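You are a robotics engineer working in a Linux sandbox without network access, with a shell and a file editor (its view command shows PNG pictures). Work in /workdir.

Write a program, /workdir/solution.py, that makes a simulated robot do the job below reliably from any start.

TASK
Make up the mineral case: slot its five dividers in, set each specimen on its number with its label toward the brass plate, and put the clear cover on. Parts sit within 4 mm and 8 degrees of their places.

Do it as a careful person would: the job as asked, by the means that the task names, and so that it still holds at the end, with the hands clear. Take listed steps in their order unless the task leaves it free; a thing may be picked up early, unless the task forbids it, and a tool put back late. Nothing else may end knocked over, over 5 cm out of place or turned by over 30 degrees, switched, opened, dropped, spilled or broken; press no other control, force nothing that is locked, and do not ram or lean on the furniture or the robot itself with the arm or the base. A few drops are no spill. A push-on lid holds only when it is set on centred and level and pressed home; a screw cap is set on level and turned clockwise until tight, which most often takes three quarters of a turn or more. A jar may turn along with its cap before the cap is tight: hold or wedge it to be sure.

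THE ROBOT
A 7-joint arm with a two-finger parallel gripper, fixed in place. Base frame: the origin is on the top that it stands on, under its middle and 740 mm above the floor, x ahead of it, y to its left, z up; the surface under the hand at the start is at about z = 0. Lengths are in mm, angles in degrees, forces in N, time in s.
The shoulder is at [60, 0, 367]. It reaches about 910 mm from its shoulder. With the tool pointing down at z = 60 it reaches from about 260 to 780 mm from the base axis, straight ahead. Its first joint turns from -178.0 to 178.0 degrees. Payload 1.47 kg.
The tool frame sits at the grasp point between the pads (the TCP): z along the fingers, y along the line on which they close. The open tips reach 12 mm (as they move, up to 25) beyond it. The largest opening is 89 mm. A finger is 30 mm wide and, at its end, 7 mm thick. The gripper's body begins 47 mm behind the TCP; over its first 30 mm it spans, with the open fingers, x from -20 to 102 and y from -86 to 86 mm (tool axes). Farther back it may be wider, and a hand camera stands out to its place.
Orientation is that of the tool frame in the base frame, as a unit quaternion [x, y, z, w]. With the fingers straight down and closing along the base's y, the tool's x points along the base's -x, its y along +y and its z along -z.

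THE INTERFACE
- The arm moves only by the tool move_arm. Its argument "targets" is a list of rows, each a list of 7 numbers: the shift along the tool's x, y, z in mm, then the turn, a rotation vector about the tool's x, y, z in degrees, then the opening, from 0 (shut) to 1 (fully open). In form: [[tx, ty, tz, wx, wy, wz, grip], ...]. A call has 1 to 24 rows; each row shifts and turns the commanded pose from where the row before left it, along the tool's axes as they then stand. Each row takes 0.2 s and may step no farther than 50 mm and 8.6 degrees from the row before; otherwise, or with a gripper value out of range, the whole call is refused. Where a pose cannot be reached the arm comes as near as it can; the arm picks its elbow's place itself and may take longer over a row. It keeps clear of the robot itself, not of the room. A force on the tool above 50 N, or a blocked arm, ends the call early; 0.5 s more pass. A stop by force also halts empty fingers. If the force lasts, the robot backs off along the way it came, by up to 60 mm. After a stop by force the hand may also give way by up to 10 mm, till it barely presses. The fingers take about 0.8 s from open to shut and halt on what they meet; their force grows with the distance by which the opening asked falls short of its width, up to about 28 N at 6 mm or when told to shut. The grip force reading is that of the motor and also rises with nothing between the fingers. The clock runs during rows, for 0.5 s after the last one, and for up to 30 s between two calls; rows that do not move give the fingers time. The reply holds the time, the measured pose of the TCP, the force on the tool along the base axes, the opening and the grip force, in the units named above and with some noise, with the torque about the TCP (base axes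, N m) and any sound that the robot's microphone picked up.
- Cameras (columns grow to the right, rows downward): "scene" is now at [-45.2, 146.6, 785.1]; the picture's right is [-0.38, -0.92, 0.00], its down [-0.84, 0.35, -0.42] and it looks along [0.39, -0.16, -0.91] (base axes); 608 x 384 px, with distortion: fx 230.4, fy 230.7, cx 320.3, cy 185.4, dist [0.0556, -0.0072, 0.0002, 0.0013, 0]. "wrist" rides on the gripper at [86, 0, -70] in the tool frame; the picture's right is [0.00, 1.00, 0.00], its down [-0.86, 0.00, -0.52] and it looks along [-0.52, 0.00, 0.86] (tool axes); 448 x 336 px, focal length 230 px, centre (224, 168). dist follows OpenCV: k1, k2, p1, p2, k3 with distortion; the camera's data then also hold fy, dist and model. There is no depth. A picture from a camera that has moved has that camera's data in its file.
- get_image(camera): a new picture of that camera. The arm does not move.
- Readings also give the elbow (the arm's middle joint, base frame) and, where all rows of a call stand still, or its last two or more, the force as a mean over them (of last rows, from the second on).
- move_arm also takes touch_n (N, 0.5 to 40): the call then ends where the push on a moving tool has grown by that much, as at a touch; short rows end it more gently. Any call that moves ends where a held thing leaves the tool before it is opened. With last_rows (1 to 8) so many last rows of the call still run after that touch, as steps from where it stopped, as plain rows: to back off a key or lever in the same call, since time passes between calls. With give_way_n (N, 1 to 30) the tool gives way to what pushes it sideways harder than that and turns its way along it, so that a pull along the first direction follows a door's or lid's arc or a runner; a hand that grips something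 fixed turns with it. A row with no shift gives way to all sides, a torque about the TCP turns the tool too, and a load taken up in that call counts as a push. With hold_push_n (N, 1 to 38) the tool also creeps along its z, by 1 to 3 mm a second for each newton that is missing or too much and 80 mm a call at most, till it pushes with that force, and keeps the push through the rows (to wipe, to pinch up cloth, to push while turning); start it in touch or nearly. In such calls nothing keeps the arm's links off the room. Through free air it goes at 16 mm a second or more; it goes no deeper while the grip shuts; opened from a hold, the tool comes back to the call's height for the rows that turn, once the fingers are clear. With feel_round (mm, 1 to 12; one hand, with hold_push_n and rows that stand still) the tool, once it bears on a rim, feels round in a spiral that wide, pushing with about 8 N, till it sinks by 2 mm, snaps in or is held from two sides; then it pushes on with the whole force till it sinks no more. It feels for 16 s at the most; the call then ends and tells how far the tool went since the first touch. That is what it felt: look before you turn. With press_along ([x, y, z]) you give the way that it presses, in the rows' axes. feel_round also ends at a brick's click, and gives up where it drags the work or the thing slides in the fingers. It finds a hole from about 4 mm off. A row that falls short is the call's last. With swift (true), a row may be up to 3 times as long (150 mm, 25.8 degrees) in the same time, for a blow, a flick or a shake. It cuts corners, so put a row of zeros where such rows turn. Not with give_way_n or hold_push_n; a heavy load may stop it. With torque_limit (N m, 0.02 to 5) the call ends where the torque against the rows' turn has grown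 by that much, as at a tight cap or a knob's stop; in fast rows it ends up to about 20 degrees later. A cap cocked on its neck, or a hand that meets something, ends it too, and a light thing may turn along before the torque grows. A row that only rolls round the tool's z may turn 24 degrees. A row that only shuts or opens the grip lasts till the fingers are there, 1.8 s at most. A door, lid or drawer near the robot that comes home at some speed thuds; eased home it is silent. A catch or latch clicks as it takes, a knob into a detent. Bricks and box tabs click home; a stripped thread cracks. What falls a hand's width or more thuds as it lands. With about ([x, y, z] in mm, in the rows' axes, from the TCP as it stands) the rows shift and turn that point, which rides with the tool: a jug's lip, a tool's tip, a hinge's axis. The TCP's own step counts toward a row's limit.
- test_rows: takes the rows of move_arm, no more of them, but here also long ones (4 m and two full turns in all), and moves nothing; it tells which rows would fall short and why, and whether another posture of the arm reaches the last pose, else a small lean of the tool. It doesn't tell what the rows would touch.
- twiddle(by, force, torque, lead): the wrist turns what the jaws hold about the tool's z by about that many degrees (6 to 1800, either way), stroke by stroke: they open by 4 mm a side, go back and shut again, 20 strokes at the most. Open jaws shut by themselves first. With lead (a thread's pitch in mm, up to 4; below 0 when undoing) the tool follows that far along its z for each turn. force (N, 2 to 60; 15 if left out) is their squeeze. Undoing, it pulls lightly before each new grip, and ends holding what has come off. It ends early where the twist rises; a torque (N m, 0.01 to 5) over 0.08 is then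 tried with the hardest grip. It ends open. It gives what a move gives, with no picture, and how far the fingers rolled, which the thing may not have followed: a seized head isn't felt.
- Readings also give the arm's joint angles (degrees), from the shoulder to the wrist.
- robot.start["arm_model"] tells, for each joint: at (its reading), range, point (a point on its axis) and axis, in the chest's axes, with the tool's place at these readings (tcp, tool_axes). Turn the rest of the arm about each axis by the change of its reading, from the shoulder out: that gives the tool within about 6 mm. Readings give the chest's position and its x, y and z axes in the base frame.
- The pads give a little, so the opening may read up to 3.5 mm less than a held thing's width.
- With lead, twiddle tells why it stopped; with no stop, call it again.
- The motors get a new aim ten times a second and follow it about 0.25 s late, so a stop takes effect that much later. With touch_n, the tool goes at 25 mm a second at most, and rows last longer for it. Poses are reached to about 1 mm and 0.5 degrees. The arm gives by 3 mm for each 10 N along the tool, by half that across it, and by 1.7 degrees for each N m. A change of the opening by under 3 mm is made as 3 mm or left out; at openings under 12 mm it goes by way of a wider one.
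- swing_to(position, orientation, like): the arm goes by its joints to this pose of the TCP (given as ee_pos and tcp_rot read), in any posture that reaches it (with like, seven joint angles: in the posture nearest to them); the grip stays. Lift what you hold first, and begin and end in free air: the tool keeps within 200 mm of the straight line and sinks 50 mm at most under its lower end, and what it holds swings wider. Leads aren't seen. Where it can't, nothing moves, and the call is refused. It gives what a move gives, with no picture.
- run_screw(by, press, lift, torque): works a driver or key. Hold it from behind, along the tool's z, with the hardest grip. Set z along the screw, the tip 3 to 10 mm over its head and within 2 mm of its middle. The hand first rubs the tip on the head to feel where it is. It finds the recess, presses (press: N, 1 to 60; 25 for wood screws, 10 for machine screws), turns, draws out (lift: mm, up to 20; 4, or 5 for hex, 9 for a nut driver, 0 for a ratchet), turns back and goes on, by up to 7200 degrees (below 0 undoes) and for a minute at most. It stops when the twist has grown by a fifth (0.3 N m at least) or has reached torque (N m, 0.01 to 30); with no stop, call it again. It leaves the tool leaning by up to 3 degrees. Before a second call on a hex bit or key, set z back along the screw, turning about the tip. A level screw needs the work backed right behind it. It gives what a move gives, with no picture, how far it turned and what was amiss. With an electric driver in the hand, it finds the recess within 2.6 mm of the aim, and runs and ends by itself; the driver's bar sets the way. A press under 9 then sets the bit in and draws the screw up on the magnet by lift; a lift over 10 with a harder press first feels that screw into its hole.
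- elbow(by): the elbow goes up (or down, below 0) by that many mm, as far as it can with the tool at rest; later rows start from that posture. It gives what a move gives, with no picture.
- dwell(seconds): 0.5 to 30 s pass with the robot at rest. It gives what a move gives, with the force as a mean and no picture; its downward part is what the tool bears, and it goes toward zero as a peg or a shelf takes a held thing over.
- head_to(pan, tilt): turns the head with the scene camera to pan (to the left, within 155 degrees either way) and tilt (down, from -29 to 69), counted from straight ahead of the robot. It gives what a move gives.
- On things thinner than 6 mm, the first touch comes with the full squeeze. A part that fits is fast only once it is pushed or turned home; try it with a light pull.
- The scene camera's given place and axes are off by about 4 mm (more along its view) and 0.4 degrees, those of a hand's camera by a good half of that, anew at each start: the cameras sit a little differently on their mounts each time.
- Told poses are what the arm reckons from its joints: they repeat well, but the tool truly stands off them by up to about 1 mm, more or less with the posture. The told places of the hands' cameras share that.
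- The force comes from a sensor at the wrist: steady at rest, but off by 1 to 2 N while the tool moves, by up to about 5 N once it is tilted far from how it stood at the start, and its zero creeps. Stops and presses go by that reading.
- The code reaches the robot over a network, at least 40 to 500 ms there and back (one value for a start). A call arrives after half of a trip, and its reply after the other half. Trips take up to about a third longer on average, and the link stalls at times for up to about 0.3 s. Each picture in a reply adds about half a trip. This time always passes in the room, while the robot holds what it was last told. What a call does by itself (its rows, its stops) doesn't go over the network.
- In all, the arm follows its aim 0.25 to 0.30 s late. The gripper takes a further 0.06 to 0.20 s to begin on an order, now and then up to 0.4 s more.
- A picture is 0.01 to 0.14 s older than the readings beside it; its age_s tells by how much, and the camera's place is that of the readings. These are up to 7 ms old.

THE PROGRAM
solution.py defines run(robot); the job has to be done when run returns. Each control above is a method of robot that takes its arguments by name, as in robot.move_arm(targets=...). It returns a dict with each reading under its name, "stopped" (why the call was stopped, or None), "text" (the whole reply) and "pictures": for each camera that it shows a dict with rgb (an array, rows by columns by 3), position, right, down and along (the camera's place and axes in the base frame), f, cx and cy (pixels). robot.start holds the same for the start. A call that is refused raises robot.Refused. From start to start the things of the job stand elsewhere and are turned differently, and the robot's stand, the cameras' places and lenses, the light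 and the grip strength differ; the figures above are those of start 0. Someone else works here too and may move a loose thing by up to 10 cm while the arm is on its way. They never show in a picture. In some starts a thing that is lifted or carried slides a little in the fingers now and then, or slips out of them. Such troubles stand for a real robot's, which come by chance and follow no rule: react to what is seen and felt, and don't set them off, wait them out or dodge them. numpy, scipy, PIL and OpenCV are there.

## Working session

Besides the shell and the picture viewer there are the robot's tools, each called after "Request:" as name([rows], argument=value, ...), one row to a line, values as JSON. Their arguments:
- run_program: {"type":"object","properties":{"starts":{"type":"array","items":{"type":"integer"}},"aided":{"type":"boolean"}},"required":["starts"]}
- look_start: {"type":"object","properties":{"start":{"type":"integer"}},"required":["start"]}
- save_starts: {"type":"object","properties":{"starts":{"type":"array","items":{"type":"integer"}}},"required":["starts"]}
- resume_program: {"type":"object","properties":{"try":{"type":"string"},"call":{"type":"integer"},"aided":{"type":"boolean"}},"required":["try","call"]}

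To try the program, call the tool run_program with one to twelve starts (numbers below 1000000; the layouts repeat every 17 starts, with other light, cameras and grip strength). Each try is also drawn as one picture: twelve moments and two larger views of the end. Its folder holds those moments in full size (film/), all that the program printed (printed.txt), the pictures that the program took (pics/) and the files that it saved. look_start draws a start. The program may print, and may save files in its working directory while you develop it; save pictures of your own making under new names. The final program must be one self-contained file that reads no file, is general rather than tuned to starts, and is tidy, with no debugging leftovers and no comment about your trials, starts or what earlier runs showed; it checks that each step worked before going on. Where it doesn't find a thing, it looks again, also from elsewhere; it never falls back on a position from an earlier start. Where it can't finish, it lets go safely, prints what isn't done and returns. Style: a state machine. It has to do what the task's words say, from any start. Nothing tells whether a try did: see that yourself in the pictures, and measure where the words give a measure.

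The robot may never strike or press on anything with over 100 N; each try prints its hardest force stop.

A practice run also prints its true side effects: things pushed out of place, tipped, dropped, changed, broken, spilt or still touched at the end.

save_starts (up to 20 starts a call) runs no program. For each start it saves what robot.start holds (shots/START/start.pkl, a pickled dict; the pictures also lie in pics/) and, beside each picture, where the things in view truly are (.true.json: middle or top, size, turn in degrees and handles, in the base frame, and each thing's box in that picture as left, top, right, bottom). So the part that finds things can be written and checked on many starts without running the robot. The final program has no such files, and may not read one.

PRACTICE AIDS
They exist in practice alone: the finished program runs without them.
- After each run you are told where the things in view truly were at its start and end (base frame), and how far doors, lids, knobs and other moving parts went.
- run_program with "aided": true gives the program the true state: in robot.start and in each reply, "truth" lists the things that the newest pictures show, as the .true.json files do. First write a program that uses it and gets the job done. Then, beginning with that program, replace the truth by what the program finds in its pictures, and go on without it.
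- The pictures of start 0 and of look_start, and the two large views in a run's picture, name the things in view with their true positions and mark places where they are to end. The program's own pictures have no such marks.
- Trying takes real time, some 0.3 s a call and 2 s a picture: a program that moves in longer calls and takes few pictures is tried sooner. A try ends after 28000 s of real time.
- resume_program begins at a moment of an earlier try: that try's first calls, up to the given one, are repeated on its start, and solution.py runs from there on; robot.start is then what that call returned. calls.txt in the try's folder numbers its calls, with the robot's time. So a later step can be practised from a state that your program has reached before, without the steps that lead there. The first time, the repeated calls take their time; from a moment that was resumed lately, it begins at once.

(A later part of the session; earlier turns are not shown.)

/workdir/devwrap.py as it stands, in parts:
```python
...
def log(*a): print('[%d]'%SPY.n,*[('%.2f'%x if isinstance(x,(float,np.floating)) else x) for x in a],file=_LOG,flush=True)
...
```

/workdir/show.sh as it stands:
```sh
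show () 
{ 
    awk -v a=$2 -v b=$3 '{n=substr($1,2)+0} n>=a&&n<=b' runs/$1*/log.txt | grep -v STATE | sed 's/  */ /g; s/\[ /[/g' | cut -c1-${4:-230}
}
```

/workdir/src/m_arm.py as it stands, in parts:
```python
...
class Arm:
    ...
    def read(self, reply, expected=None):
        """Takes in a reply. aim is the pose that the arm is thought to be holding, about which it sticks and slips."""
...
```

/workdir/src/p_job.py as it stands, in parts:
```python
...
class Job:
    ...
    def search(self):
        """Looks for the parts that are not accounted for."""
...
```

```bash
cd /workdir && cat src/h_stray.py src/e_parts.py
```

```text
# ---------------------------------------------------------------- finding a part that has fallen, in any pose

EDGE_BINS = 12


def edge_maps(picture):
    """For each of several directions, how clearly an edge of that direction runs through or beside each pixel."""
    smooth = cv2.GaussianBlur(np.log(picture.rgb + 25), (0, 0), 0.8)
    dx, dy = (cv2.Sobel(smooth, cv2.CV_32F, *order) / 8 for order in ((1, 0), (0, 1)))
    doubled = ((dy - 1j * dx) ** 2).mean(2)
    size = np.sqrt(np.abs(doubled))
    strength = size / np.hypot(size, 0.03) * (size / (cv2.dilate(size, np.ones((3, 3))) + 1e-6)) ** 2
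    maps = [strength * np.maximum(np.cos(np.angle(doubled) - 2 * np.pi * k / EDGE_BINS), 0) ** 5 for k in range(EDGE_BINS)]
    maps = np.stack([cv2.GaussianBlur(cv2.dilate(np.float32(image), np.ones((2, 2))), (0, 0), 0.6) for image in maps])
    return np.pad((maps - 0.3) * picture.free, ((0, 0), (1, 1), (1, 1)))


def edge_support(picture, maps, middle, half):
    """How well a picture bears out short pieces of edge: above zero where it does, zero where they are out of view."""
    a, b = picture.project(middle - half), picture.project(middle + half)
    column, row = np.moveaxis(np.clip((a + b) / 2 + 2, 0, np.array(maps.shape[:0:-1]) - 1).astype(int), -1, 0)
    slant = np.arctan2(b[..., 1] - a[..., 1], b[..., 0] - a[..., 0])
    return maps[np.rint(slant / np.pi * EDGE_BINS).astype(int) % EDGE_BINS, row, column]


def lines_in_space(pictures, maps, room, target, reach, lengths):
    """Straight edges near a point on which the pictures agree, as pairs of ends."""
    heights, found = room.table + np.arange(0, 66, 1.5), []
    for picture in pictures:
        data, segments = picture.data, []
        for channel in (55 * picture.log.mean(2) - 70, 128 + 110 * (picture.log[..., 1] - picture.log[..., 2])):
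            lines = cv2.createLineSegmentDetector().detect(np.uint8(np.clip(channel, 0, 255)))[0]
            segments += [] if lines is None else list(lines.reshape(-1, 2, 2))
        for segment in segments:
            rays = np.c_[(segment + 0.5 - (data['cx'], data['cy'])) / data['f'], np.ones(2)] @ picture.camera[:3, :3].T
            if rays[:, 2].max() > -0.2:
                continue
            a, b = picture.eye + rays[:, None] * ((heights - picture.eye[2]) / rays[:, 2:])[..., None]
            if np.linalg.norm((a[8] + b[8]) / 2 - target) > reach or not lengths[0] < np.linalg.norm(a[8] - b[8]) < 1.3 * lengths[1]:
                continue
            a, b = (ends.reshape(-1, 3) for ends in np.broadcast_arrays(a[:, None], b))
            length = np.linalg.norm(b - a, axis=1)
            likely = (length < lengths[1]) & (np.abs(b - a)[:, 2] < 0.7 * length)
            a, b = a[likely], b[likely]
            if len(a):
                middle, half = np.linspace(0.9 * a + 0.1 * b, 0.1 * a + 0.9 * b, 6), (b - a) / 12
                support = sum(np.maximum(edge_support(other, its_maps, middle, half).mean(0), 0)
                              for other, its_maps in zip(pictures, maps) if other is not picture)
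                best = np.argmax(support)
                if support[best] > 0.55:
                    found.append((a[best], b[best]))
    return found


def poses_on_line(a, b, low, high):
    """The poses of a box in which one of its edges along x lies on a line, flush with either end of it."""
    poses, rolls = [], rot(0, np.arange(0, 360, 200 / np.linalg.norm((high - low)[1:])))
    for start, end in ((a, b), (b, a)):
        x = unit(end - start)
        y = unit(np.cross(UP, x))
        R = np.stack([x, y, np.cross(x, y)], 1) @ rolls
        for point, corner in ((start, low), (end, (high[0], *low[1:]))):
            T = np.tile(np.eye(4), (len(R), 1, 1))
            T[:, :3, :3], T[:, :3, 3] = R, point - R @ corner
            poses.append(T)
    return np.concatenate(poses)


def notch_contrast(kind, T, picture, scale):
    """How much better a divider's notches show where they should be than at its other edge (from -1 to 1)."""
    places, height = NOTCHES[kind]
    grid = [[[(x + along, 0, z) for along in np.arange(-9, 9.1, 0.5)] for x in places] for z in (height, DIVIDER_HEIGHT - height)]
    colour, seen = picture.flatten(apply(T, scale * np.array(grid)))
    odd = np.abs(colour - np.median(colour, axis=2, keepdims=True)).mean(3) * seen.all((0, 2))[:, None]
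    there, opposite = odd.mean(1)[:, 10:-10].max(1)
    return (there - opposite) / (there + opposite + 0.05)


def face_merit(part, T, pictures, hiders, scale):
    """How well the broad faces look as they should at a pose (about 1 at best): labelled, dark, or tan and notched."""
    low, high = np.array(part.slabs()[0])
    thin, merits = np.argmin(high - low), [0.0]
    for picture in pictures:
        sight = unit(apply(inv(T), picture.eye) - (low + high) / 2)[thin]
        spans = list(np.linspace(low + 3, high - 3, 7).T)
        spans[thin] = (high if sight > 0 else low)[thin]
        grid = apply(T, np.stack(np.meshgrid(*spans), -1).reshape(-1, 3))
        colour, seen = picture.flatten(grid)
        for box in hiders:
            seen &= ~box.hides(picture.eye, grid + 3 * UP)
        if part.kind == 'specimen' and sight > 0.2:
            merits.append(likeness(picture, T, scale)[part.number] * 1.3)
        elif abs(sight) > 0.2 and seen.mean() > 0.4:
            typical = np.median(colour[seen], axis=0)
            plain = (np.abs(colour[seen] - typical).mean(1) < 0.15).mean() ** 2
            if part.kind == 'specimen':
                merits.append(plain * (typical.mean() < np.median(picture.log) - 0.4))
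            else:
                merits.append(0.6 * plain * (typical[0] > typical[2] + 0.05) + 0.6 * notch_contrast(part.kind, T, picture, scale))
    return np.mean(sorted(merits)[-2:])


class StraySearch:
    """Looks in pictures for a part near a point, lying in any way, by the edges of the box that it stands on."""

    def __init__(self, room, part, target, hiders, scale):
        self.room, self.part, self.target, self.scale = room, part, target, scale
        self.low, self.high = low, high = np.array(part.slabs()[0])
        self.middle, self.reach = (low + high) / 2, 150 + high[0] / 2
        self.solids = room.solids(target, 2 * self.reach)
        self.hiders = [box for box in hiders if box.distance(target) < 2 * self.reach]
        inner, top = (UNSEEN, BASE_SIDE) if part.kind == 'specimen' else (EITHER, high[2])
        edges = prism_edges(oblong(*low[:2], *high[:2]), 0, top, EITHER, inner, inner)
        self.shape = Shape([(*edge[:5], inner) for edge in edges], [(low + 0.5, high - 0.5)], (high - low).sum() / 14, scale, 0.05)

    def own_edges(self, T):
        """Which pieces of edge at a pose do not run along other things, whose edges they could be taken for."""
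        places, ways = apply(T, self.shape.middle), unit(self.shape.half) @ T[:3, :3].T
        return ~np.any([(box.distance(places) < 18) & (np.abs(ways @ box.T[:3, :3]).max(1) > 0.99)
                        for box in self.solids + [PLATE]], axis=0)

    def can_rest(self, T):
        """Whether the part would lie on something and in nothing."""
        spans = (np.linspace(a, b, int((b - a) / 12) + 2) for a, b in zip(self.low + 1, self.high - 1))
        points = apply(T, np.stack(np.meshgrid(*spans), -1).reshape(-1, 3))
        solid = np.min([points[:, 2] - self.room.table + 1.5] + [box.distance(points) for box in self.solids], axis=0)
        return (solid < -0.2).mean() < 0.15 and abs(self.room.things_distance(points, ('unknown',)).min()) < 7

    def rough_poses(self, pictures):
        """Poses that put one of the box's edges on a line in the pictures, best first."""
        shape, length, found = self.shape, self.high[0] - self.low[0], []
        maps = [edge_maps(picture) for picture in pictures]
        for line in lines_in_space(pictures, maps, self.room, self.target, self.reach, (min(0.35 * length, 35), length + 8)):
            poses = poses_on_line(*line, self.low, self.high)
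            R = poses[:, :3, :3].transpose(0, 2, 1)
            middle = shape.middle @ R + poses[:, None, :3, 3]
            above = middle[..., 2].min(1) > self.room.table - 3
            poses, R, middle, score = poses[above], R[above], middle[above], 0
            for picture, its_maps in zip(pictures, maps):
                left, right = ((((picture.eye - middle) * (face @ R)).sum(-1) > 0) for face in (shape.left, shape.right))
                support = edge_support(picture, its_maps, middle, shape.half @ R)
                score = score + np.where(left & right, 0.3 * support, (left | right) * support)
            found += [(score[k] @ np.where(self.own_edges(poses[k]), 1, 0.25), poses[k])
                      for k in np.argsort(-score.sum(1))[:2] if self.can_rest(poses[k])]
        distinct = []
        for _, T in sorted(found, key=lambda option: -option[0])[:200]:
            points = apply(T, corners(self.low, self.high))
            if all(cdist(points, apply(other, corners(self.low, self.high))).min(1).max() > 6 for other in distinct):
                distinct.append(T)
        return distinct

    def best_fit(self, guesses, pictures):
        """The most convincing pose near any of these guesses, whichever way round: (merit, pose)."""
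        turns = range(0, 360, 90) if self.part.kind == 'specimen' else [0]
        ways = [pose(rot(2, yaw) @ rot(0, roll), self.high * UP * roll / 180) for yaw in turns for roll in (0, 180)]
        found = []
        for guess in guesses:
            spread = (4, 2, 2, *np.minimum(100 / self.high[[1, 0, 0]], 8))
            fit = Fit(self.shape, guess, pictures, spread, guess @ pose(p=self.middle), self.hiders)
            if fit.count > 8 * len(pictures) and self.can_rest(fit.T):
                edges = (fit.agree * np.where(self.own_edges(fit.T), 1, 0.4)[fit.pieces]).mean()
                found += [(edges + 0.5 * face_merit(self.part, fit.T @ way, pictures, self.hiders, self.scale), fit.T @ way)
                          for way in ways]
        return max(found, key=lambda option: option[0], default=(0, None))


class CoverSearch:
    """Looks in pictures for the cover near a point, level or not, beginning with its knob."""

    def __init__(self, room, target, shape):
        self.room, self.target, self.shape, self.middle = room, target, shape, COVER_TOP * UP

    def rough_poses(self, pictures):
        """The cover turned in all ways about the point where the pictures agree best on the knob."""
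        rays = [(picture.eye, unit(T[:3, 3] + KNOB_TOP * UP - picture.eye))
                for picture in pictures for _, T in candidates('cover', self.room, picture)[:3]]
        if not rays:
            return []
        heights = self.room.table + KNOB_TOP + np.arange(-8, 50.0)[:, None]
        points = np.vstack([eye + way * (heights - eye[2]) / way[2] for eye, way in rays])
        miss = sum(np.minimum(np.linalg.norm(np.cross(points - eye, way), axis=1), 6) for eye, way in rays)
        return [upright(*points[np.argmin(miss)] - KNOB_TOP * UP, yaw) for yaw in range(0, 180, 5)]

    def best_fit(self, guesses, pictures):
        fits = [Fit(self.shape, T, pictures, (2, 2, 2, 10, 6, 3), raised(T, KNOB_TOP), (PLATE, COLUMN)) for T in guesses]
        return max(((1.6 * fit.quality, fit.T) for fit in fits), key=lambda option: option[0], default=(0, None))


# ---------------------------------------------------------------- the parts (each frame lies under the part's middle)

PITCH, FLOOR, WALL_TOP = 48.0, 6.0, 19.0
WELL, WALLS, PLINTH = (-118.3, -46.4, 118.3, 46.4), (-127.8, -55.8, 127.8, 55.8), (-136.2, -76.2, 136.2, 64.2)
WALL_CHAMFER, BRASS_PLATE = 2.8, (-50.0, -73.8, 50.0, -61.6)
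DIGITS = np.array([(-96.08, 22.56), (-48.27, 23.16), (0.73, 23.81), (48.84, 23.38), (95.40, 23.98),
                   (-96.72, -24.09), (-47.92, -20.81), (-0.40, -23.91), (47.85, -23.55), (96.55, -24.51)])
DIVIDER_HEIGHT, DIVIDER_HALF = 18.0, 1.5
HALF_LENGTH = {'short': 49.7, 'long': 121.7}
NOTCHES = {'short': ((0,), 14), 'long': ((-72, -24, 24, 72), 4)}    # their places along a divider, and a height in them
BASE_HALF, BASE_HEIGHT, BASE_SIDE, CRYSTAL_Y = 21.0, 12.0, 11.0, 5.0
LABEL, LABEL_Y = (-20.0, -20.0, 20.0, -10.0), -15.0
COVER, COVER_TOP, KNOB_RADIUS, KNOB_TOP = (-131.5, -59.5, 131.5, 59.5), 43.5, 10.7, 66.0

# Each mineral's name, the colour of its crystal against the label's paper (log of red/green, green/blue and
# brightness) and the ink on its label in three bands from left to right.
MINERALS = (
    ('talc', (-0.03, 0.03, -0.1), '13686410000374137522574585443246545530'
     '00385111111485115866852583101385000100' '14695111124697432699522584111267434530'),
    ('gypsum', (0.06, 0.12, -0.1), '13321002333202321321123332233322333320'
     '02552036325425843764555565662567988961' '02442013433234344555545543442345633641'),
    ('calcite', (0.33, 0.5, -0.3), '02331002333231133443223332331231243320'
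     '02473048312268874951277123771671495320' '13442014544226632542235553454564464320'),
    ('fluorite', (0.19, -0.55, -0.5), '01221121123332333223332312222122123210'
     '36861386468326747985379967656365266420' '02431244445324435545554555434444333320'),
    ('apatite', (-0.79, 0.0, -0.6), '03441023113332112422422411321331244331'
     '15564016887478565788724833831761496420' '15531012673266564477446755644664465431'),
    ('feldspar', (0.26, 0.03, -0.2), '01221121123333333343233333222322332221'
     '27762386479657845877977879877998797851' '02321244455555645777667767765564455531'),
    ('quartz', (0.04, 0.03, -0.5), '01200001478312332121122221221121122220'
     '04731037636879458588885887951473267420' '24783126757667237438952786874685446851'),
    ('topaz', (0.11, 0.74, -0.35), '14555200026412565553463113532365675431'
     '26666200038526831277796575786851256310' '15665201468755765664586575368521356851'),
    ('corundum', (0.77, -0.16, -0.8), '01100111111111111111111122211121111110'
     '37841543474467777755788887458846899983' '13310233222323333323444344443422343231'),
    ('diamond', (-0.08, 0.03, -1.0), '02211210122212221122222212211212222210'
     '03646562264577668758988884377868874650' '12312331144433335434434434433422343310'),
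)

# Each crystal's height, the height up to which its sides stand upright, and the ways to pinch it:
# the turn of the closing line from the specimen's y, the width there, and how much less steady that grip is.
CRYSTALS = (
    (37, 20, ((0, 23.5, 0.5), (90, 26, 0.5))),
    (37, 26, ((0, 14.5, 0),)),
    (34, 26, ((0, 20.5, 0),)),
    (34, 26, ((0, 22, 0), (90, 22, 0))),
    (37, 26, ((90, 21, 0), (30, 21, 0.3), (150, 21, 0.3))),
    (37, 26, ((0, 19, 0), (90, 24, 0))),
    (39, 23, ((90, 18, 0), (30, 18, 0.3), (150, 18, 0.3))),
    (38, 23, ((0, 17.5, 0), (90, 22, 2))),
    (36, 23, ((90, 21.5, 0), (30, 21.5, 0.3), (150, 21.5, 0.3))),
    (34, 19, ((0, 23, 0.5), (90, 28, 0.5))),
)


def slab(outline, bottom, top):
    return (*outline[:2], bottom), (*outline[2:], top)


def wall_slabs(inset=0.0):
    (x0, y0, x1, y1), (left, front, right, back) = WALLS, WELL
    walls = np.array([(x0, y0, x1, front), (x0, back, x1, y1), (x0, y0, left, y1), (right, y0, x1, y1)])
    return [slab(wall, FLOOR, WALL_TOP - 2 * inset) for wall in walls + inset * np.array([1, 1, -1, -1])]


def make_shapes(scale):
    """The edge models of all kinds of part."""
    h, behind = BASE_HALF, LABEL[3] + 1
    label = patch_edges(oblong(*LABEL), BASE_HEIGHT, BRIGHTER)
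    base = prism_edges([(-h, -h), (h, -h), (h, behind), (h, h), (-h, h), (-h, behind)], 0, BASE_SIDE, DARKER, BRIGHTER)
    clear_of_label = [edge for edge in base if min(edge[0][2], edge[1][2]) == 0 or max(edge[0][1], edge[1][1]) > behind]
    shapes = {'specimen': Shape(clear_of_label + label, [slab((-10, -4, 10, 14), BASE_HEIGHT, 34)], 6, scale, 0.05)}
    shapes['label'] = Shape(label, shapes['specimen'].solids, 5, scale)
    t, top = DIVIDER_HALF + 0.08, DIVIDER_HEIGHT - 0.2
    for kind, half in HALF_LENGTH.items():
        edges = prism_edges(oblong(-half, -t, half, t), 0, top, EITHER, BRIGHTER)
        if kind == 'short':
            edges += patch_edges(oblong(-2.6, -t, 2.6, t), top, DARKER)[1::2]
        shapes[kind] = Shape(edges, (), 9, scale)
    knob = [edge for k, edge in enumerate(prism_edges(circle(KNOB_RADIUS), COVER_TOP, KNOB_TOP, EITHER, EITHER)) if k % 3 == 0]
    shapes['cover'] = Shape(patch_edges(oblong(*COVER), COVER_TOP, EITHER) + knob, (), 14, scale, contrast=0.025)
    shapes['case'] = case_shape(scale)
    return shapes


def case_shape(scale, digits=(), dividers=(), veiled=False):
    """The case's edge model, with outlines of digits on its floor and the tops of the dividers that are in."""
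    edges = prism_edges(oblong(*PLINTH), 0, FLOOR - 0.5, EITHER, UNSEEN)
    edges += prism_edges(oblong(*WELL)[::-1], FLOOR, WALL_TOP - WALL_CHAMFER, DARKER, UNSEEN)
    edges += patch_edges(oblong(*BRASS_PLATE), FLOOR + 0.4, EITHER)
    for outline in digits:
        edges += patch_edges(outline, FLOOR, DARKER)
    solids = wall_slabs(1.2)
    for part in dividers:
        x, y, _ = apply(seat_in_case(part.kind, part.number, 1.0), corners(*part.slabs()[0])).T
        outline = x.min(), y.min(), x.max(), y.max()
        edges += patch_edges(oblong(*outline), FLOOR + DIVIDER_HEIGHT, BRIGHTER)[part.kind == 'short'::2]
        solids.append(slab(outline, FLOOR, FLOOR + DIVIDER_HEIGHT))
    return Shape(edges, solids, 9, scale, contrast=0.03 if veiled else 0.07)


class Part:
    """A loose part: where it stands, where it belongs (its seat's number) and how far it has got."""

    def __init__(self, kind, T):
        self.kind, self.T = kind, T
        self.number = 0 if kind in ('long', 'cover') else None
        self.pictures = []      # close views of it where it stands now
        self.seated = False
        self.fallen = False     # whether it lies otherwise than upright on the bench or in its seat
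        self.failures = 0
        self.shunned = []       # grips that have not worked

    def __str__(self):
        if self.kind == 'specimen':
            return 'a specimen' if self.number is None else f'specimen {self.number + 1} ({MINERALS[self.number][0]})'
        return 'the cover' if self.kind == 'cover' else f'a {self.kind} divider'

    def slabs(self):
        """The part's bulk as boxes (low, high) in its own frame; the first is the one that it stands on."""
        if self.kind == 'specimen':
            top = 39 if self.number is None else CRYSTALS[self.number][0]
            return [slab((-BASE_HALF, -BASE_HALF, BASE_HALF, BASE_HALF), 0, BASE_HEIGHT),
                    slab((-13.5, CRYSTAL_Y - 11, 13.5, CRYSTAL_Y + 11), BASE_HEIGHT, top)]
        if self.kind == 'cover':
            return [slab(COVER, 0, COVER_TOP), slab((-11, -11, 11, 11), COVER_TOP, KNOB_TOP)]
        half = HALF_LENGTH[self.kind]
        return [slab((-half, -DIVIDER_HALF, half, DIVIDER_HALF), 0, DIVIDER_HEIGHT)]

    def boxes(self, T=None):
        return [Box(self.T if T is None else T, *bulk) for bulk in self.slabs()]

    def outline(self):
        """Points in the part's frame that may meet things on its way: round its underside, or all round if it has fallen."""
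        rims = [[(x, y, z) for x, y in oblong(*low[:2], *high[:2])] for low, high in self.slabs() for z in (low[2], high[2])]
        sides = [side for rim in (rims if self.fallen else rims[:1]) for side in sides_of(np.array(rim))]
        return np.vstack([np.linspace(a, b, int(np.linalg.norm(b - a) / 22) + 1, endpoint=False) for a, b in sides])

    def lowest(self, T):
        return apply(T, self.outline())[:, 2].min()


def seat_in_case(kind, number, scale):
    """Where a part belongs, in the case's frame."""
    if kind == 'short':
        return upright((number - 1.5) * PITCH * scale, 0, FLOOR, 90)
    if kind == 'specimen':
        return upright((number % 5 - 2) * PITCH * scale, (0.5 - number // 5) * PITCH * scale, FLOOR)
    return upright(0, 0, FLOOR)
```

```bash
cd /workdir && . ./show.sh; grep -n "plan spec" runs/034_start139/log.txt | head -2;  show 034_start139 180 255 175 | grep -v "  case\|seat a\|hold" | tail -32;  show 034_start139 195 215 200 | grep hold; grep "cal\|felt" runs/034_start139/log.txt | head -3
```

```text
132:[175] plan specimen 10 (diamond) (0, 5.0) -20 28 8.22 True
289:[448] plan specimen 9 (corundum) (0, 5.0) -20 21.50 4.57 True
[183] on table 0.38 20 [-0.9 -2.5 0.1 0. 0. 1.9] turned 0.76 [3.2 1.2 0.6 -1.2 -3.2 7.7] err [-0.2 -3.1 -0.6 -10.8 0. 2. ] or [0.6 -0.5 0.2 -5. 3.4 2. ]
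[188] case 0.67 420 [-0.3 -1.2 0.2 -0. 0. -0. ] far 0.67 [-0.3 -1.2 0.2 -0. 0. -0. ] err [-1.6 0.4 0.1 -0.3]
[191] down (0, 0) [-0.2 -0.6 16.1] [-0.2 0.3 0.3] 25.20
[192] blocked err [-2.6 1. 0.5 -4.3 0.2 5. ]
[194] case 0.66 380 [-0.2 0.6 0.2 -0. 0. -0.1] far 0.66 [-0.2 0.6 0.2 -0. 0. -0.1] err [-1. 0.4 0.1 -0.4]
[198] down (1.2, 0) [-0.3 -0.7 12. ] [0.3 -0.1 0. ] 25.20
[199] blocked err [-2.2 1.3 0.5 -5.4 0.2 4. ]
[201] case 0.65 384 [-0. 0.2 0.3 -0. 0. 0. ] far 0.65 [-0. 0.2 0.3 -0. 0. 0. ] err [-0.8 0.4 0.2 -0.4]
[204] down (-1.2, 0) [0.1 1. 17.6] [-1. 0.1 -0.3] 25.20
[205] blocked err [-2.4 1.6 0.1 -5.4 0.1 5. ]
[207] case 0.65 383 [0.1 -0.2 0.1 -0. 0. 0. ] far 0.65 [0.1 -0.2 0.1 -0. 0. 0. ] err [-1. 0.3 0. -0.3]
[210] down (0, 1.1) [1.5 -0.5 15.7] [-0.6 -0.2 0.9] 25.20
[211] blocked err [-2.3 0.5 0.1 -4.5 0.1 4. ]
[213] case 0.66 378 [-0.1 -0.1 0.3 -0. 0. -0. ] far 0.66 [-0.1 -0.1 0.3 -0. 0. -0. ] err [-1.1 0.4 0.2 -0.4]
[216] down (0, -1.1) [-1.4 -0.5 15.9] [-0.5 0.3 0.1] 25.20
[217] blocked err [-2.8 1.3 0.4 -4.4 0.1 5. ]
[219] case 0.65 391 [-0. -0.2 0.3 -0. 0. -0. ] far 0.65 [-0. -0.2 0.3 -0. 0. -0. ] err [-1.3 0.5 0.2 -0.4]
[223] down (2.4, 0) [-0.7 -1.5 12.7] [1.7 -0.2 0.1] 25.20
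[224] blocked err [-2.2 1. 1.1 -5.5 0.2 5. ]
[226] case 0.65 388 [0. 0.2 0.3 -0. 0. -0.1] far 0.65 [0. 0.2 0.3 -0. 0. -0.1] err [-1.1 0.4 0.2 -0.5]
[229] down (-2.4, 0) [0.1 1.9 18.1] [-1. 0. 0.6] 25.20
[230] blocked err [-2. 1.5 0.6 -4.6 0.1 5. ]
[232] case 0.65 388 [-0.1 -0.5 0.6 -0. 0. 0. ] far 0.65 [-0.1 -0.5 0.6 -0. 0. 0. ] err [-1.5 0.6 0.5 -0.4]
[236] down (0, 0) [-0.1 -0.4 11.5] [-0.1 -0.3 -0.1] 25.20
[237] blocked err [-2.6 1.4 1. -4.7 0.1 5. ]
[239] case 0.65 385 [0.3 0.3 0.3 -0. 0. 0. ] far 0.65 [0.3 0.3 0.3 -0. 0. 0. ] err [-1.3 0.2 0.2 -0.4]
[243] down (1.4, 1.3) [1.2 -1.1 11.7] [0.3 -0.2 -0.2] 25.20
[244] blocked err [-2.3 0.7 0.1 -4.6 0.3 5. ]
[246] case 0.66 374 [-0.2 -0.3 0.2 -0. 0. -0. ] far 0.66 [-0.2 -0.3 0.2 -0. 0. -0. ] err [-1.6 0.5 0.1 -0.4]
[249] down (-1.4, -1.3) [-1.2 1. 17.3] [-0.6 0.1 0.5] 25.20
[250] blocked err [-2. 1. 0.8 -5.4 0.2 6. ]
[252] case 0.64 387 [-0.1 0.1 0.4 -0. 0. 0. ] far 0.64 [-0.1 0.1 0.4 -0. 0. 0. ] err [-1.5 0.6 0.3 -0.4]
[201] hold 0.54 19 [0.1 0. 0. 0. -0.3 0.5] slid 0.55 19 [-0.2 -0.1 -0. 0.3 -1.8 0.5] gap 25.20 err [-2.1 1.2 0.1 -5.2 0.3 5. ] then [-2.2 1.1 0.2 -4.7 0.5 5. ] or [-2.3 1.2 0.3 -4.7 2.1 5. ]
[207] hold 0.55 19 [0.1 0.3 -0.2 0.4 -0.7 1.1] slid 0.59 19 [0.1 0.1 -0.8 0.8 -3.3 0.6] gap 25.20 err [-2.3 1.7 0. -5.8 0.3 5. ] then [-2.6 1.3 -0.1 -4.7 0.5 5. ] or [-3.1 1.6 -0.4 -5.2 3. 5. ]
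[213] hold 0.53 19 [0.1 -0. 0. 0.3 -0.6 0.7] slid 0.56 19 [-0.4 -0.2 -0.2 0.8 -4. 0.1] gap 25.20 err [-2.7 1.8 0.6 -5.5 0.8 4. ] then [-3. 1.8 0.7 -4.8 0.2 4. ] or [-3. 2. 0.9 -5.4 3.3 4. ]
[16] cal [ 1.5 -0.5 -0.1] [271.2 136.6  -6.1] -101.29 0.9990
[71] felt -6.59 seen -6.10 [ 0.   0.2 -0.3] 18.40
[72] cal [ 1.5 -0.6  0.3] [271.2 136.6  -6.6] -101.30 0.9992
```

```bash
cd /workdir && cat > t50.py <<'E'
import re,glob,numpy as np,collections,sys
rows=collections.defaultdict(list)
num=lambda s:[float(x) for x in s.replace(',',' ').split()]
for f in sorted(glob.glob('runs/*/log.txt')):
    if int(f[5:8])<int(sys.argv[1]): continue
    cur=None
    for l in open(f):
        m=re.search(r'plan specimen \d+ \((\w+)\) \(0, 5.0\) (-?\d+) ([\d.]+) [\d.]+ True',l)
        if m: cur=dict(run=f[5:17],n=l.split(']')[0][1:],lean=int(m[2]),blocked=0); rows[m[1],float(m[3])].append(cur); continue
        if '] plan' in l or 'SETBACK' in l: cur=None
        if cur is None: continue
        if '  closed' in l: cur['gap']=float(l.split()[2])
        if 'on table' in l:
            b=re.findall(r'\[([^\]]*)\]',l)
            if len(b)>=5: cur['lev']=num(b[3]); cur['tur']=num(b[4]); cur['mv']=num(b[2])
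        if '  hold' in l and 'down' not in cur:
            b=re.findall(r'\[([^\]]*)\]',l)
            if len(b)>=6: cur['hold']=num(b[4])
        if 'blocked' in l: cur['blocked']+=1
        if '  down' in l: cur['down']=num(re.findall(r'\[([^\]]*)\]',l)[1])[2]
for k in sorted(rows):
    r=[c for c in rows[k] if 'hold' in c and 'down' in c and 'lev' in c]
    if not r: continue
    g=np.array([c['gap'] for c in r]); y=np.abs([c['hold'][3] for c in r]); t=np.array([c['hold'][5] for c in r]); tv=np.abs([c['mv'][5] for c in r])
    print(k,len(r),'gap %.1f %.1f %.1f'%(g.min(),np.median(g),g.max()),'turn %.1f %.1f'%(np.median(tv),tv.max()),'yawerr %.1f %.1f'%(np.median(y),y.max()),'tilt %.0f %.0f'%(np.median(t),t.max()),'blocked',[(c['run'][:3]+c['run'][9:],c['lean'],c['blocked']) for c in r if c['blocked']],'high',[c['down'] for c in r if c['down']>6])
E
python3 t50.py 22
```

```text
('apatite', 21.0) 4 gap 20.7 20.7 20.9 turn 0.2 1.0 yawerr 0.2 0.4 tilt 0 4 blocked [] high []
('calcite', 20.5) 3 gap 20.3 20.5 20.5 turn 0.3 0.4 yawerr 0.4 0.4 tilt 0 1 blocked [] high []
('corundum', 21.5) 4 gap 21.6 21.6 21.6 turn 0.6 1.6 yawerr 0.4 0.5 tilt 1 1 blocked [('034155', 20, 1)] high []
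('diamond', 23.0) 2 gap 23.6 23.6 23.7 turn 0.8 0.8 yawerr 0.4 0.7 tilt 0 1 blocked [] high []
('diamond', 28.0) 3 gap 25.2 26.5 27.5 turn 3.8 7.7 yawerr 1.7 4.1 tilt 4 5 blocked [('034139', -20, 12)] high [10.1]
('feldspar', 24.0) 4 gap 23.9 23.9 24.0 turn 0.3 2.6 yawerr 0.3 0.5 tilt 0 1 blocked [] high []
('fluorite', 22.0) 4 gap 21.9 22.1 22.1 turn 0.5 0.7 yawerr 0.5 1.3 tilt 1 1 blocked [] high []
('gypsum', 14.5) 4 gap 14.4 14.5 14.5 turn 1.0 1.3 yawerr 0.3 1.2 tilt 1 1 blocked [] high []
('quartz', 18.0) 4 gap 17.9 17.9 18.0 turn 0.2 2.6 yawerr 0.4 1.2 tilt 1 2 blocked [('034139', 10, 1)] high []
('talc', 23.5) 9 gap 23.6 23.7 24.0 turn 0.3 0.9 yawerr 0.6 2.2 tilt 1 4 blocked [('034139', 0, 16), ('034139', 0, 16), ('034139', 0, 16), ('034139', 0, 16), ('034139', 20, 16), ('034139', -20, 16)] high []
('talc', 26.0) 3 gap 26.0 26.0 26.0 turn 0.7 0.7 yawerr 0.5 0.7 tilt 1 1 blocked [('034139', 0, 16), ('034139', 0, 16), ('034139', 0, 16)] high [33.2]
('topaz', 17.5) 4 gap 17.6 17.7 17.7 turn 0.7 1.9 yawerr 0.6 1.8 tilt 0 1 blocked [] high []
```

```bash
cd /workdir && grep -h "plan spec" runs/030_start139/log.txt runs/027*/log.txt | head -2; grep -h "plan spec" runs/02[0-3]*/log.txt | head -1; ls runs | cut -c1-3 | uniq -c | tr '\n' ' '; du -sh runs; df -h . | tail -1
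```

```text
[188] plan specimen 10 (diamond) ((0, 5.0), 270, -20, 15.0) 8.81 True
[208] plan specimen 9 (corundum) ((0, 5.0), 270, -20, 15.0) 4.44 True
      1 002       1 003       1 004       1 005       3 006       1 007       1 009       1 010       8 011       2 012       4 013       2 014       2 015       2 016       4 017       1 018       2 019       1 020       1 021       1 022       1 023       3 024      11 025       1 026       4 027      12 028       5 029       5 030       4 031       2 032       1 033       4 034 7.0G	runs
/dev/vda        252G  8.7G   73G  11% /
```

```bash
cd /workdir && python3 - <<'E'
s=open('t50.py').read()
s=s.replace("""        if '] plan' in l or""","""        m=re.search(r'plan specimen \\d+ \\((\\w+)\\) \\(\\(0, 5.0\\), (\\d+), (-?\\d+), ([\\d.]+)\\) [\\d.]+ True',l)
        if m: cur=dict(run=f[5:17],n=l.split(']')[0][1:],lean=int(m[3]),low=float(m[4]),blocked=0); rows[m[1],int(m[2])%180].append(cur); continue
        if '] plan' in l or""")
s+="""
for k in rows:
    if k[0] in('diamond','talc'):
        print(k,[(c['lean'],c.get('low'),c['gap'],c['mv'][5],c['hold'][3],int(c['hold'][5]),c['blocked']) for c in rows[k] if 'hold' in c and 'mv' in c and (abs(c['mv'][5])>2 or c['hold'][5]>2 or abs(c['hold'][3])>1.5)])
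"""
open('t50.py','w').write(s)
E
python3 t50.py 22 | grep -v "\.[05]) [0-9]* gap"
```

```text
('apatite', 30) 3 gap 20.8 20.9 20.9 turn 0.8 1.5 yawerr 0.2 0.3 tilt 0 0 blocked [] high []
('apatite', 90) 15 gap 20.6 20.7 20.9 turn 0.3 4.6 yawerr 0.3 179.4 tilt 1 9 blocked [] high [9.8]
('apatite', 150) 7 gap 20.3 20.8 20.9 turn 0.8 1.6 yawerr 0.3 2.0 tilt 1 1 blocked [] high []
('calcite', 0) 23 gap 20.3 20.4 20.5 turn 0.4 1.3 yawerr 0.4 1.6 tilt 1 4 blocked [('025111', 0, 12), ('028119', 20, 3)] high []
('corundum', 30) 5 gap 21.6 21.6 21.7 turn 1.2 3.6 yawerr 0.3 2.2 tilt 1 1 blocked [] high []
('corundum', 90) 17 gap 21.3 21.6 21.7 turn 0.3 3.3 yawerr 0.3 1.0 tilt 1 3 blocked [] high []
('corundum', 150) 4 gap 21.4 21.6 21.6 turn 0.9 1.9 yawerr 0.7 2.9 tilt 1 1 blocked [('028121', 20, 5)] high []
('diamond', 0) 12 gap 23.1 23.6 23.8 turn 0.3 1.5 yawerr 0.4 1.0 tilt 1 1 blocked [] high []
('diamond', 90) 14 gap 27.7 27.9 28.1 turn 0.5 1.8 yawerr 0.1 1.5 tilt 0 4 blocked [] high []
('feldspar', 0) 7 gap 19.1 19.2 19.2 turn 0.6 5.8 yawerr 0.5 2.0 tilt 1 18 blocked [] high []
('feldspar', 90) 18 gap 23.6 23.9 24.2 turn 0.3 1.4 yawerr 0.3 1.1 tilt 1 3 blocked [] high []
('fluorite', 0) 12 gap 21.7 22.0 22.1 turn 0.6 1.2 yawerr 0.6 89.4 tilt 1 4 blocked [] high []
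('fluorite', 90) 13 gap 21.6 22.0 22.1 turn 0.4 0.7 yawerr 0.3 0.8 tilt 0 1 blocked [] high []
('gypsum', 0) 25 gap 14.3 14.4 14.5 turn 0.6 5.3 yawerr 0.4 1.4 tilt 1 2 blocked [] high []
('quartz', 30) 6 gap 17.8 18.0 18.3 turn 0.4 3.4 yawerr 1.2 1.6 tilt 0 1 blocked [('028126', 10, 1)] high []
('quartz', 90) 16 gap 17.9 18.0 18.4 turn 0.3 0.8 yawerr 0.3 1.1 tilt 0 1 blocked [] high []
('quartz', 150) 3 gap 17.9 18.0 18.1 turn 0.3 0.4 yawerr 1.0 1.4 tilt 0 0 blocked [('028132', 10, 1)] high [6.1]
('talc', 0) 17 gap 23.4 23.9 24.2 turn 0.4 0.9 yawerr 0.3 1.6 tilt 1 1 blocked [] high []
('talc', 90) 8 gap 26.0 26.1 26.4 turn 0.6 1.0 yawerr 0.4 0.8 tilt 1 1 blocked [] high []
('topaz', 0) 21 gap 17.5 17.6 17.7 turn 0.4 1.2 yawerr 0.4 1.9 tilt 0 2 blocked [] high []
('topaz', 90) 6 gap 21.8 22.0 22.1 turn 0.3 0.8 yawerr 0.2 1.6 tilt 0 1 blocked [] high []
('talc', 0) [(10, 15.0, 24.0, -0.5, -1.6, 0, 0)]
('diamond', 90) [(-20, 15.0, 27.9, 0.4, -0.0, 3, 0), (-20, 15.0, 28.1, -0.9, -1.5, 4, 0)]
('diamond', 0) []
('talc', 90) []
('diamond', 28.0) [(-20, None, 25.2, 7.7, -4.1, 5, 12), (-20, None, 27.5, -1.3, -1.7, 4, 0), (10, None, 26.5, 3.8, 0.8, 2, 0)]
('talc', 23.5) [(20, None, 23.6, 0.6, 2.1, 0, 16), (-20, None, 24.0, -0.0, -2.2, 1, 16), (0, None, 23.7, 0.1, 0.1, 4, 0)]
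('talc', 26.0) []
('diamond', 23.0) []
```

```bash
cd /workdir && cat L.py t43.py r43.sh; cat src/d_fit.py; grep -n "^def \|^class " src/f_find.py src/c_see.py; sed -n '/^def likeness/,/^def [a-z_]*(.*):$/p' src/f_find.py | head -40
```

```text
import build, pickle, json, glob, sys, time
exec(compile(build.lib(),'lib','exec'))
from mont import mont
np.set_printoptions(precision=2,suppress=True,linewidth=200)
def show(colour): return np.clip(np.exp(colour)-6,0,255).astype(np.uint8)[::-1,:,::-1].copy()
def truth(s):
    T={}
    for c in ('scene','wrist'):
        for t in json.load(open(f'/workdir/shots/{s}/pics/000_{c}.true.json'))['things']: T[(t['name'],tuple(t['centre']))]=t
    return list(T.values())
def runs(): return sorted(glob.glob('/workdir/runs/*/pics.pkl'))[3:] if 0 else [f for f in sorted(glob.glob('/workdir/runs/*/pics.pkl')) if int(f.split('/')[-2][:3])>=9]
def load(f): return pickle.load(open(f,'rb'))
def name(f): return f.split('start')[1].split('/')[0]
def draw(P,shape,T,fit=None,size=80,px=320,centre=None):
    c=P.project(apply(T,shape.middle.mean(0) if centre is None else centre)[None])[0]; k=px/size
    A=np.array([[k,0,px/2-k*c[0]],[0,k,px/2-k*c[1]]]); im=cv2.warpAffine(np.uint8(255*(P.rgb[:,:,::-1]/255)**.75),A,(px,px),flags=cv2.INTER_CUBIC)
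    idx=fit.pieces if fit is not None and fit.count else edge_evidence(shape,T,P,T,np.zeros(6),())[0]
    ag=dict(zip(fit.pieces,fit.agree)) if fit is not None and fit.count else {}
    for i in idx:
        a,b=P.project(apply(T,[shape.middle[i]-.35*shape.half[i],shape.middle[i]+.35*shape.half[i]]))@A[:,:2].T+A[:,2]
        cv2.line(im,np.int32(a*16),np.int32(b*16),(0,255,0) if ag.get(i,1)>.4 else (0,0,255),1,cv2.LINE_AA,4)
    return im
def text(im,s,row=0): cv2.putText(im,s,(2,12+14*row),0,.45,(0,255,255)); return im
def cal(): return pickle.load(open('/workdir/cal.pkl','rb'))
import re
class Run:
    def __init__(s,d):
        s.d=d=glob.glob('/workdir/runs/'+d+'*')[0]; s.rec=sum((load(f) for f in sorted(glob.glob(d+'/rec*.pkl'))),[]); s.log=open(d+'/log.txt').read()
        s.states={int(f[-8:-4]):load(f) for f in sorted(glob.glob(d+'/state*.pkl'))}
        s.st=s.states[min(s.states)] if s.states else None
        s.mount=s.st['mount'] if s.st else np.eye(4)
    def state(s,n): return s.states[max([k for k in s.states if k<=n] or [min(s.states)])]
    def reading(s,n):
        while 'ee_pos' not in s.rec[n][2]: n-=1
        return s.rec[n][2]
    def tool(s,n): r=s.reading(n); return pose(Rotation.from_quat(r['tcp_rot']).as_matrix(),r['ee_pos'])
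    def pic(s,n): return Picture(s.rec[n][2]['pictures']['wrist'],s.mount,s.reading(n)['finger_gap'])
    def pics(s): return [n for n,r in enumerate(s.rec) if r[0]=='get_image']
    def calls(s,word): return [int(m) for m in re.findall(r'(?m)^\[(\d+)\] +'+word,s.log)]
    def truth(s,n): return s.rec[n][2].get('truth',[])
def log(*a): pass
def world(f):
    d=load(f); S=Scene.__new__(Scene); S.room=room=Room(d['bench']); room.slack=0; room.leaflet.__dict__=d['leaflet']; S.scale=d['scale']; room.set_pegs(); S.parts=[]
    fix=lambda T:upright(*T[:3,3],yaw_of(T))
    S.case=fix(d['case']); S.place_case(S.case)
    for k,n,T,seated in d['parts']:
        p=Part(k,fix(T)); p.number=n; p.seated=seated; S.parts.append(p); S.place(p,p.T)
    for p,f in zip(S.parts,d.get("fallen",[])):
        if f: p.fallen=True; S.place(p,[T for k,n,T,_ in d["parts"]][S.parts.index(p)])
    return S,d["q"]
def crop(P,pt,mm,px=360):
    pt=np.array(pt,float); c=P.project(pt[None])[0]; size=mm*230/np.linalg.norm(P.eye-pt); k=px/size
    A=np.array([[k,0,px/2-k*c[0]],[0,k,px/2-k*c[1]]]); return cv2.warpAffine(np.uint8(255*(P.rgb[:,:,::-1]/255)**.85),A,(px,px),flags=cv2.INTER_CUBIC)
from D import *
TR={**load('true0.pkl'),**load('true1.pkl')}
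sel=list(map(int,sys.argv[2:]))
for i,D in enumerate(drops()):
    if D['kind']=='cover' or i%2!=int(sys.argv[1]) or sel and i not in sel: continue
    S,p,far,near=setup(D); t0=time.time()
    X=StraySearch(S.room,p,D['target'],S.hiders(),S.scale); H=X.rough_poses(far)[:24]+[S.case@seat_in_case(p.kind,k,S.scale) for k in range(WANTED[p.kind]) if k not in [o.number for o in S.seated(p.kind) if tilt_of(o.T)<1 and apart(o.T,S.seat(o))<5]]; t1=time.time()
    F=[X.best_fit([T],far) for T in H]; t2=time.time()
    c=corners(X.low,X.high); off=lambda T:cdist(apply(T,c),apply(TR[i],c)).min(1).max() if T is not None else 99
    good=[(m,k) for k,(m,T) in enumerate(F) if off(T)<8]; bad=[m for m,T in F if off(T)>=8]
    m,T=max(F,key=lambda f:f[0]); m2,T2=X.best_fit([T],far+near[:3])
    s='' if T2 is None else 'err %.1f %.0f %.0f'%(np.linalg.norm(centre(p,T2)-D['centre']),tilt_of(T2)-D['tilt'],wrap(yaw_of(T2)-D['yaw']) if D['tilt']<60 and p.kind=='specimen' else 0)
    print(i,p.kind,D['where'],D['tilt'],'rank',min([k for _,k in good],default=None),'good %.2f bad %.2f'%(max(good,default=(0,))[0],max(bad,default=0)),'then %.2f'%m2,s,'%.0f+%.0fs'%(t1-t0,t2-t1),'' if off(T2)<8 else 'XX',flush=True)
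(python3 t43.py 0 $@ > /tmp/o0 & python3 t43.py 1 $@ > /tmp/o1; wait); sort -n /tmp/o0 /tmp/o1 | sed 's/  */ /g'


# ---------------------------------------------------------------- fitting edge models to pictures

BRIGHTER, DARKER, EITHER, UNSEEN = 1, -1, 0, 2     # how a thing or its top face stands out at an edge


def prism_edges(outline, bottom, top, silhouette, rim, corner=UNSEEN, foot=None):
    """Edges of an upright prism as (start, end, left face, right face, look as an outline, look between faces)."""
    edges, count = [], len(outline)
    points = np.c_[outline, np.zeros(count)]
    for k in range(count):
        a, b, c = points[k], points[(k + 1) % count], points[(k + 2) % count]
        side, following = unit(np.cross(b - a, UP)), unit(np.cross(c - b, UP))
        edges.append((a + top * UP, b + top * UP, UP, side, silhouette, rim))
        edges.append((a + bottom * UP, b + bottom * UP, side, -UP, silhouette if foot is None else foot, UNSEEN))
        edges.append((b + bottom * UP, b + top * UP, side, following, silhouette, corner))
    return edges


def patch_edges(outline, height, look):
    """Edges of a flat, level patch."""
    points = np.c_[outline, np.full(len(outline), height)]
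    return [(a, b, UP, UP, UNSEEN, look) for a, b in zip(points, np.roll(points, -1, 0))]


class Shape:
    """A thing's edges, cut into short pieces, and the solid boxes (low, high) that can hide them."""

    def __init__(self, edges, solids=(), piece=7.0, scale=1.0, contrast=0.07):
        self.contrast, rows = contrast, []
        for number, (a, b, *rest) in enumerate(edges):
            a, b = scale * np.asarray(a, float), scale * np.asarray(b, float)
            count = max(1, round(np.linalg.norm(b - a) / piece))
            rows += [(a + (b - a) * (k + 0.5) / count, (b - a) / count / 2, *rest, number) for k in range(count)]
        self.middle, self.half, self.left, self.right, self.outline, self.inner, self.edge = map(np.array, zip(*rows))
        self.solids = [scale * np.array(solid, float) for solid in solids]


def edge_evidence(shape, T, picture, pivot, spread, hiders):
    """Looks across every visible piece for steps in colour.

    Gives the pieces' numbers, their motion in pixels per unit of the pose, and the steps' places and strengths.
    """
    eye = apply(inv(T), picture.eye)
    sight = unit(eye - shape.middle)
    left, right = (sight * shape.left).sum(1), (sight * shape.right).sum(1)
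    look = np.where((left > 0) & (right > 0), shape.inner, shape.outline)
    sign = np.where(left > 0, look, -look)
    middle, half = apply(T, shape.middle), shape.half @ T[:3, :3].T
    visible = (np.maximum(left, right) > 0.03) & (look != UNSEEN)
    visible &= (middle - picture.eye) @ picture.camera[:3, 2] > 30
    lifted = middle + 0.6 * unit(picture.eye - middle)
    for box in [Box(T, *solid) for solid in shape.solids] + list(hiders):
        visible &= ~box.hides(picture.eye, lifted)
    centre = picture.project(middle)
    along = (picture.project(middle + half) - picture.project(middle - half)) / 2
    visible &= np.linalg.norm(along, axis=1) > 0.7
    visible &= picture.shows(centre[:, None] + along[:, None] * np.array([-0.8, 0.8])[:, None]).all(1)
    index = np.flatnonzero(visible)
    if not len(index):
        return index, np.zeros((0, 6)), np.zeros((0, 5)), np.zeros((0, 5))
    middle, centre, along, sign = middle[index], centre[index], along[index], sign[index]
    across = unit(along[:, ::-1] * (1, -1))
    axes = pivot[:3, :3].T[:, None]
    motion = np.concatenate([axes + 0 * middle, np.radians(1) * np.cross(axes, middle - pivot[:3, 3])])
    J = ((picture.project(middle + 0.1 * motion) - centre) * across).sum(-1).T / 0.1
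    reach = np.clip(2.2 * np.linalg.norm(J * spread, axis=1).max(), 0, 36) + 4
    offsets = np.arange(-np.ceil(reach), np.ceil(reach) + 0.1, 0.5)
    uv = (centre[:, None, None] + along[:, None, None] * np.linspace(-0.9, 0.9, 11)[:, None, None]
          + across[:, None, None] * offsets[:, None])
    profile = picture.sample(picture.rgb, uv, method=cv2.INTER_CUBIC).mean(1)
    slope = ndimage.gaussian_filter1d(profile, 1.2, axis=1, order=1, mode='nearest') * 2
    step = np.where(sign[:, None] == EITHER, np.sqrt((slope ** 2).mean(2)), sign[:, None] * slope.mean(2))
    contrast = step / (ndimage.gaussian_filter1d(profile.mean(2), 3, axis=1, mode='nearest') + 25)
    before, here, after = step[:, :-2], step[:, 1:-1], step[:, 2:]
    peak = (here > before) & (here >= after) & picture.shows(uv[:, 5, 1:-1])
    strength = np.where(peak, np.maximum(contrast[:, 1:-1], 0), 0)
    strength = strength ** 1.5 / (strength ** 1.5 + shape.contrast ** 1.5)
    place = offsets[1:-1] + 0.25 * (before - after) / np.minimum(before - 2 * here + after, -1e-6)
    best = np.argsort(-strength, axis=1)[:, :5]
    return index, J, np.take_along_axis(place, best, 1) * peak.any(), np.take_along_axis(strength, best, 1)


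class Fit:
    """The pose at which a shape's edges agree best with pictures, near a guess.

    spread gives the guess's doubt along and about the pivot's axes. quality is the share of the visible
    edges that were found, count the number of visible pieces, doubt what is left of the spread.
    """

    def __init__(self, shape, guess, pictures, spread, pivot=None, hiders=()):
        pivot = guess if pivot is None else pivot
        spread = np.maximum(np.asarray(spread, float), 1e-3)
        self.T, self.quality, self.count, self.move, self.doubt = guess, 0.0, 0, np.zeros(6), spread
        for starts, window in ((self.scattered, spread), (self.along_axes, spread), (None, np.minimum(spread, 0.6))):
            frame = pivot @ from_vector(self.move)
            found = [edge_evidence(shape, self.T, picture, frame, window, hiders) for picture in pictures]
            self.pieces, self.J, self.place, self.strength = (np.concatenate(part) for part in zip(*found))
            if len(self.J) < 4:
                return
            moves, blur = starts(spread) if starts else (np.zeros((1, 6)), 0.8)
            for width in np.geomspace(blur, 0.55, 6):
                agree = self.agreement(moves, width)
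                share = agree / (agree.sum(-1, keepdims=True) + 0.12) / (0.6 * width + 0.1) ** 2
                normal = np.einsum('cp,pi,pj->cij', share.sum(-1), self.J, self.J) + np.diag(spread ** -2)
                pull = (share * self.place).sum(-1) @ self.J - self.move / spread ** 2
                moves = np.linalg.solve(normal, pull[..., None])[..., 0]
            agree = self.agreement(moves, 0.75).max(-1)
            best = np.argmax(agree.sum(-1) - 0.1 * (((self.move + moves) / spread) ** 2).sum(1))
            self.move = self.move + moves[best]
            self.T = pivot @ from_vector(self.move) @ inv(pivot) @ guess
        self.agree = agree[best]
        self.quality, self.count = self.agree.mean(), len(self.J)
        self.doubt = np.sqrt(np.diag(np.linalg.inv(normal[best])))

    def agreement(self, moves, width):
        return self.strength * np.exp(-0.5 * ((self.place - (moves @ self.J.T)[..., None]) / width) ** 2)

    def most_promising(self, moves, blur):
        offsets = np.arange(-45, 45.1, 0.25)
        table = (self.strength[:, None] * np.exp(-0.5 * ((self.place[:, None] - offsets[:, None]) / blur) ** 2)).max(-1)
        column = np.clip(np.rint((moves @ self.J.T + 45) * 4).astype(int), 0, len(offsets) - 1)
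        score = table[np.arange(len(self.J)), column].sum(1)
        return np.vstack([np.zeros(6), moves[np.argsort(-score)[:24]]]), blur

    def scattered(self, spread):
        """Starting moves picked from random ones, and how far off they may still be in pixels."""
        reach = np.sqrt(((self.J * spread) ** 2).mean(0))
        blur = np.clip((np.prod(np.maximum(reach, 1)) / 40) ** (1 / max((reach > 1).sum(), 1)), 1.0, 3.5)
        return self.most_promising(np.random.default_rng(1).normal(size=(2000, 6)) * spread, blur)

    def along_axes(self, spread):
        """Starting moves along each axis alone, which find the few edges that fix it."""
        reach = np.abs(self.J * spread).max(0)
        moves = [np.eye(6)[k] * (step * spread[k] - self.move[k]) for k in np.flatnonzero(reach > 0.5)
                 for step in np.linspace(-2.5, 2.5, int(min(reach[k], 14) * 3) + 2)]
        return np.array([np.zeros(6)] + moves), 1.0
src/f_find.py:8:def find_bench(pictures):
src/f_find.py:34:def leaflet_middle(room, pictures):
src/f_find.py:50:def fit_room(room, pictures):
src/f_find.py:70:def bench_grid(room, picture, height, step, reach):
src/f_find.py:80:def candidates(kind, room, picture):
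src/f_find.py:110:def digit_spots(picture, case):
src/f_find.py:135:def digit_outlines(pictures, case, scale):
src/f_find.py:151:def calibrate(pictures, case, table=None):
src/f_find.py:177:def likeness(picture, T, scale):
src/f_find.py:199:def clear_best(scores):
src/f_find.py:205:def ends_sharply(pictures, kind, T, scale):
src/c_see.py:10:def corners(low, high):
src/c_see.py:14:class Picture:
src/c_see.py:79:def plane_grid(T, width, height, step):
src/c_see.py:86:def oblong(x0, y0, x1, y1):
src/c_see.py:90:def circle(radius, count=12):
src/c_see.py:94:def sides_of(outline, inside_higher=True):
src/c_see.py:100:def slopes(channel, seen, blur, strong):
src/c_see.py:108:def outline_scores(slope, sides, yaw, step):
src/c_see.py:121:def peaks(slope, sides, yaws, grid, least, spacing):
def likeness(picture, T, scale):
    """How like each mineral the specimen at a pose looks, by its label's text and its crystal's colour."""
    grid = plane_grid(T @ pose(p=(0, LABEL_Y * scale, BASE_HEIGHT * scale)), 37.6 * scale, 7.2 * scale, 0.25 * scale)
    uv = picture.project(grid)
    crystal = Box(T, *slab((-11, -4, 11, 14), BASE_HEIGHT, 34))
    seen = picture.shows(uv) & ~crystal.hides(picture.eye, grid) & ~PLATE.hides(picture.eye, grid)
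    if seen.mean() < 0.6:
        return np.zeros(len(MINERALS))
    label = picture.sample(picture.rgb, uv)
    light = cv2.GaussianBlur(label.mean(2), (0, 0), 1.5)
    lit = cv2.GaussianBlur(cv2.morphologyEx(light, cv2.MORPH_CLOSE, np.ones((29, 17))), (0, 0), 4)
    ink, weight = (cv2.resize(np.float32(image), (38, 3), interpolation=cv2.INTER_AREA) for image in (-light / (lit + 4), seen))
    prints = np.concatenate([ink[None], np.array([list(text) for _, _, text in MINERALS], float).reshape(-1, 3, 38)])
    weight = (weight > 0.9) + 1e-6
    trend = ndimage.gaussian_filter1d(prints * weight, 5, mode='nearest') / ndimage.gaussian_filter1d(weight, 5, mode='nearest')
    prints = unit(((prints - trend) * weight).reshape(len(prints), -1) + 1e-9)
    body = picture.sample(picture.rgb, picture.project(plane_grid(T @ pose(p=(0, CRYSTAL_Y, 30)), 10, 8, 1)))
    red, green, blue = np.log((np.median(body.reshape(-1, 3), 0) + 4) / (np.percentile(label[seen], 80, axis=0) + 4))
    off = (np.array([red - green, green - blue, (red + green + blue) / 3]) - [tint for _, tint, _ in MINERALS]) / (0.12, 0.12, 0.5)
    return prints[1:] @ prints[0] * seen.mean() ** 0.5 - 0.06 * np.minimum(np.linalg.norm(off, axis=1), 5)


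def clear_best(scores):
```

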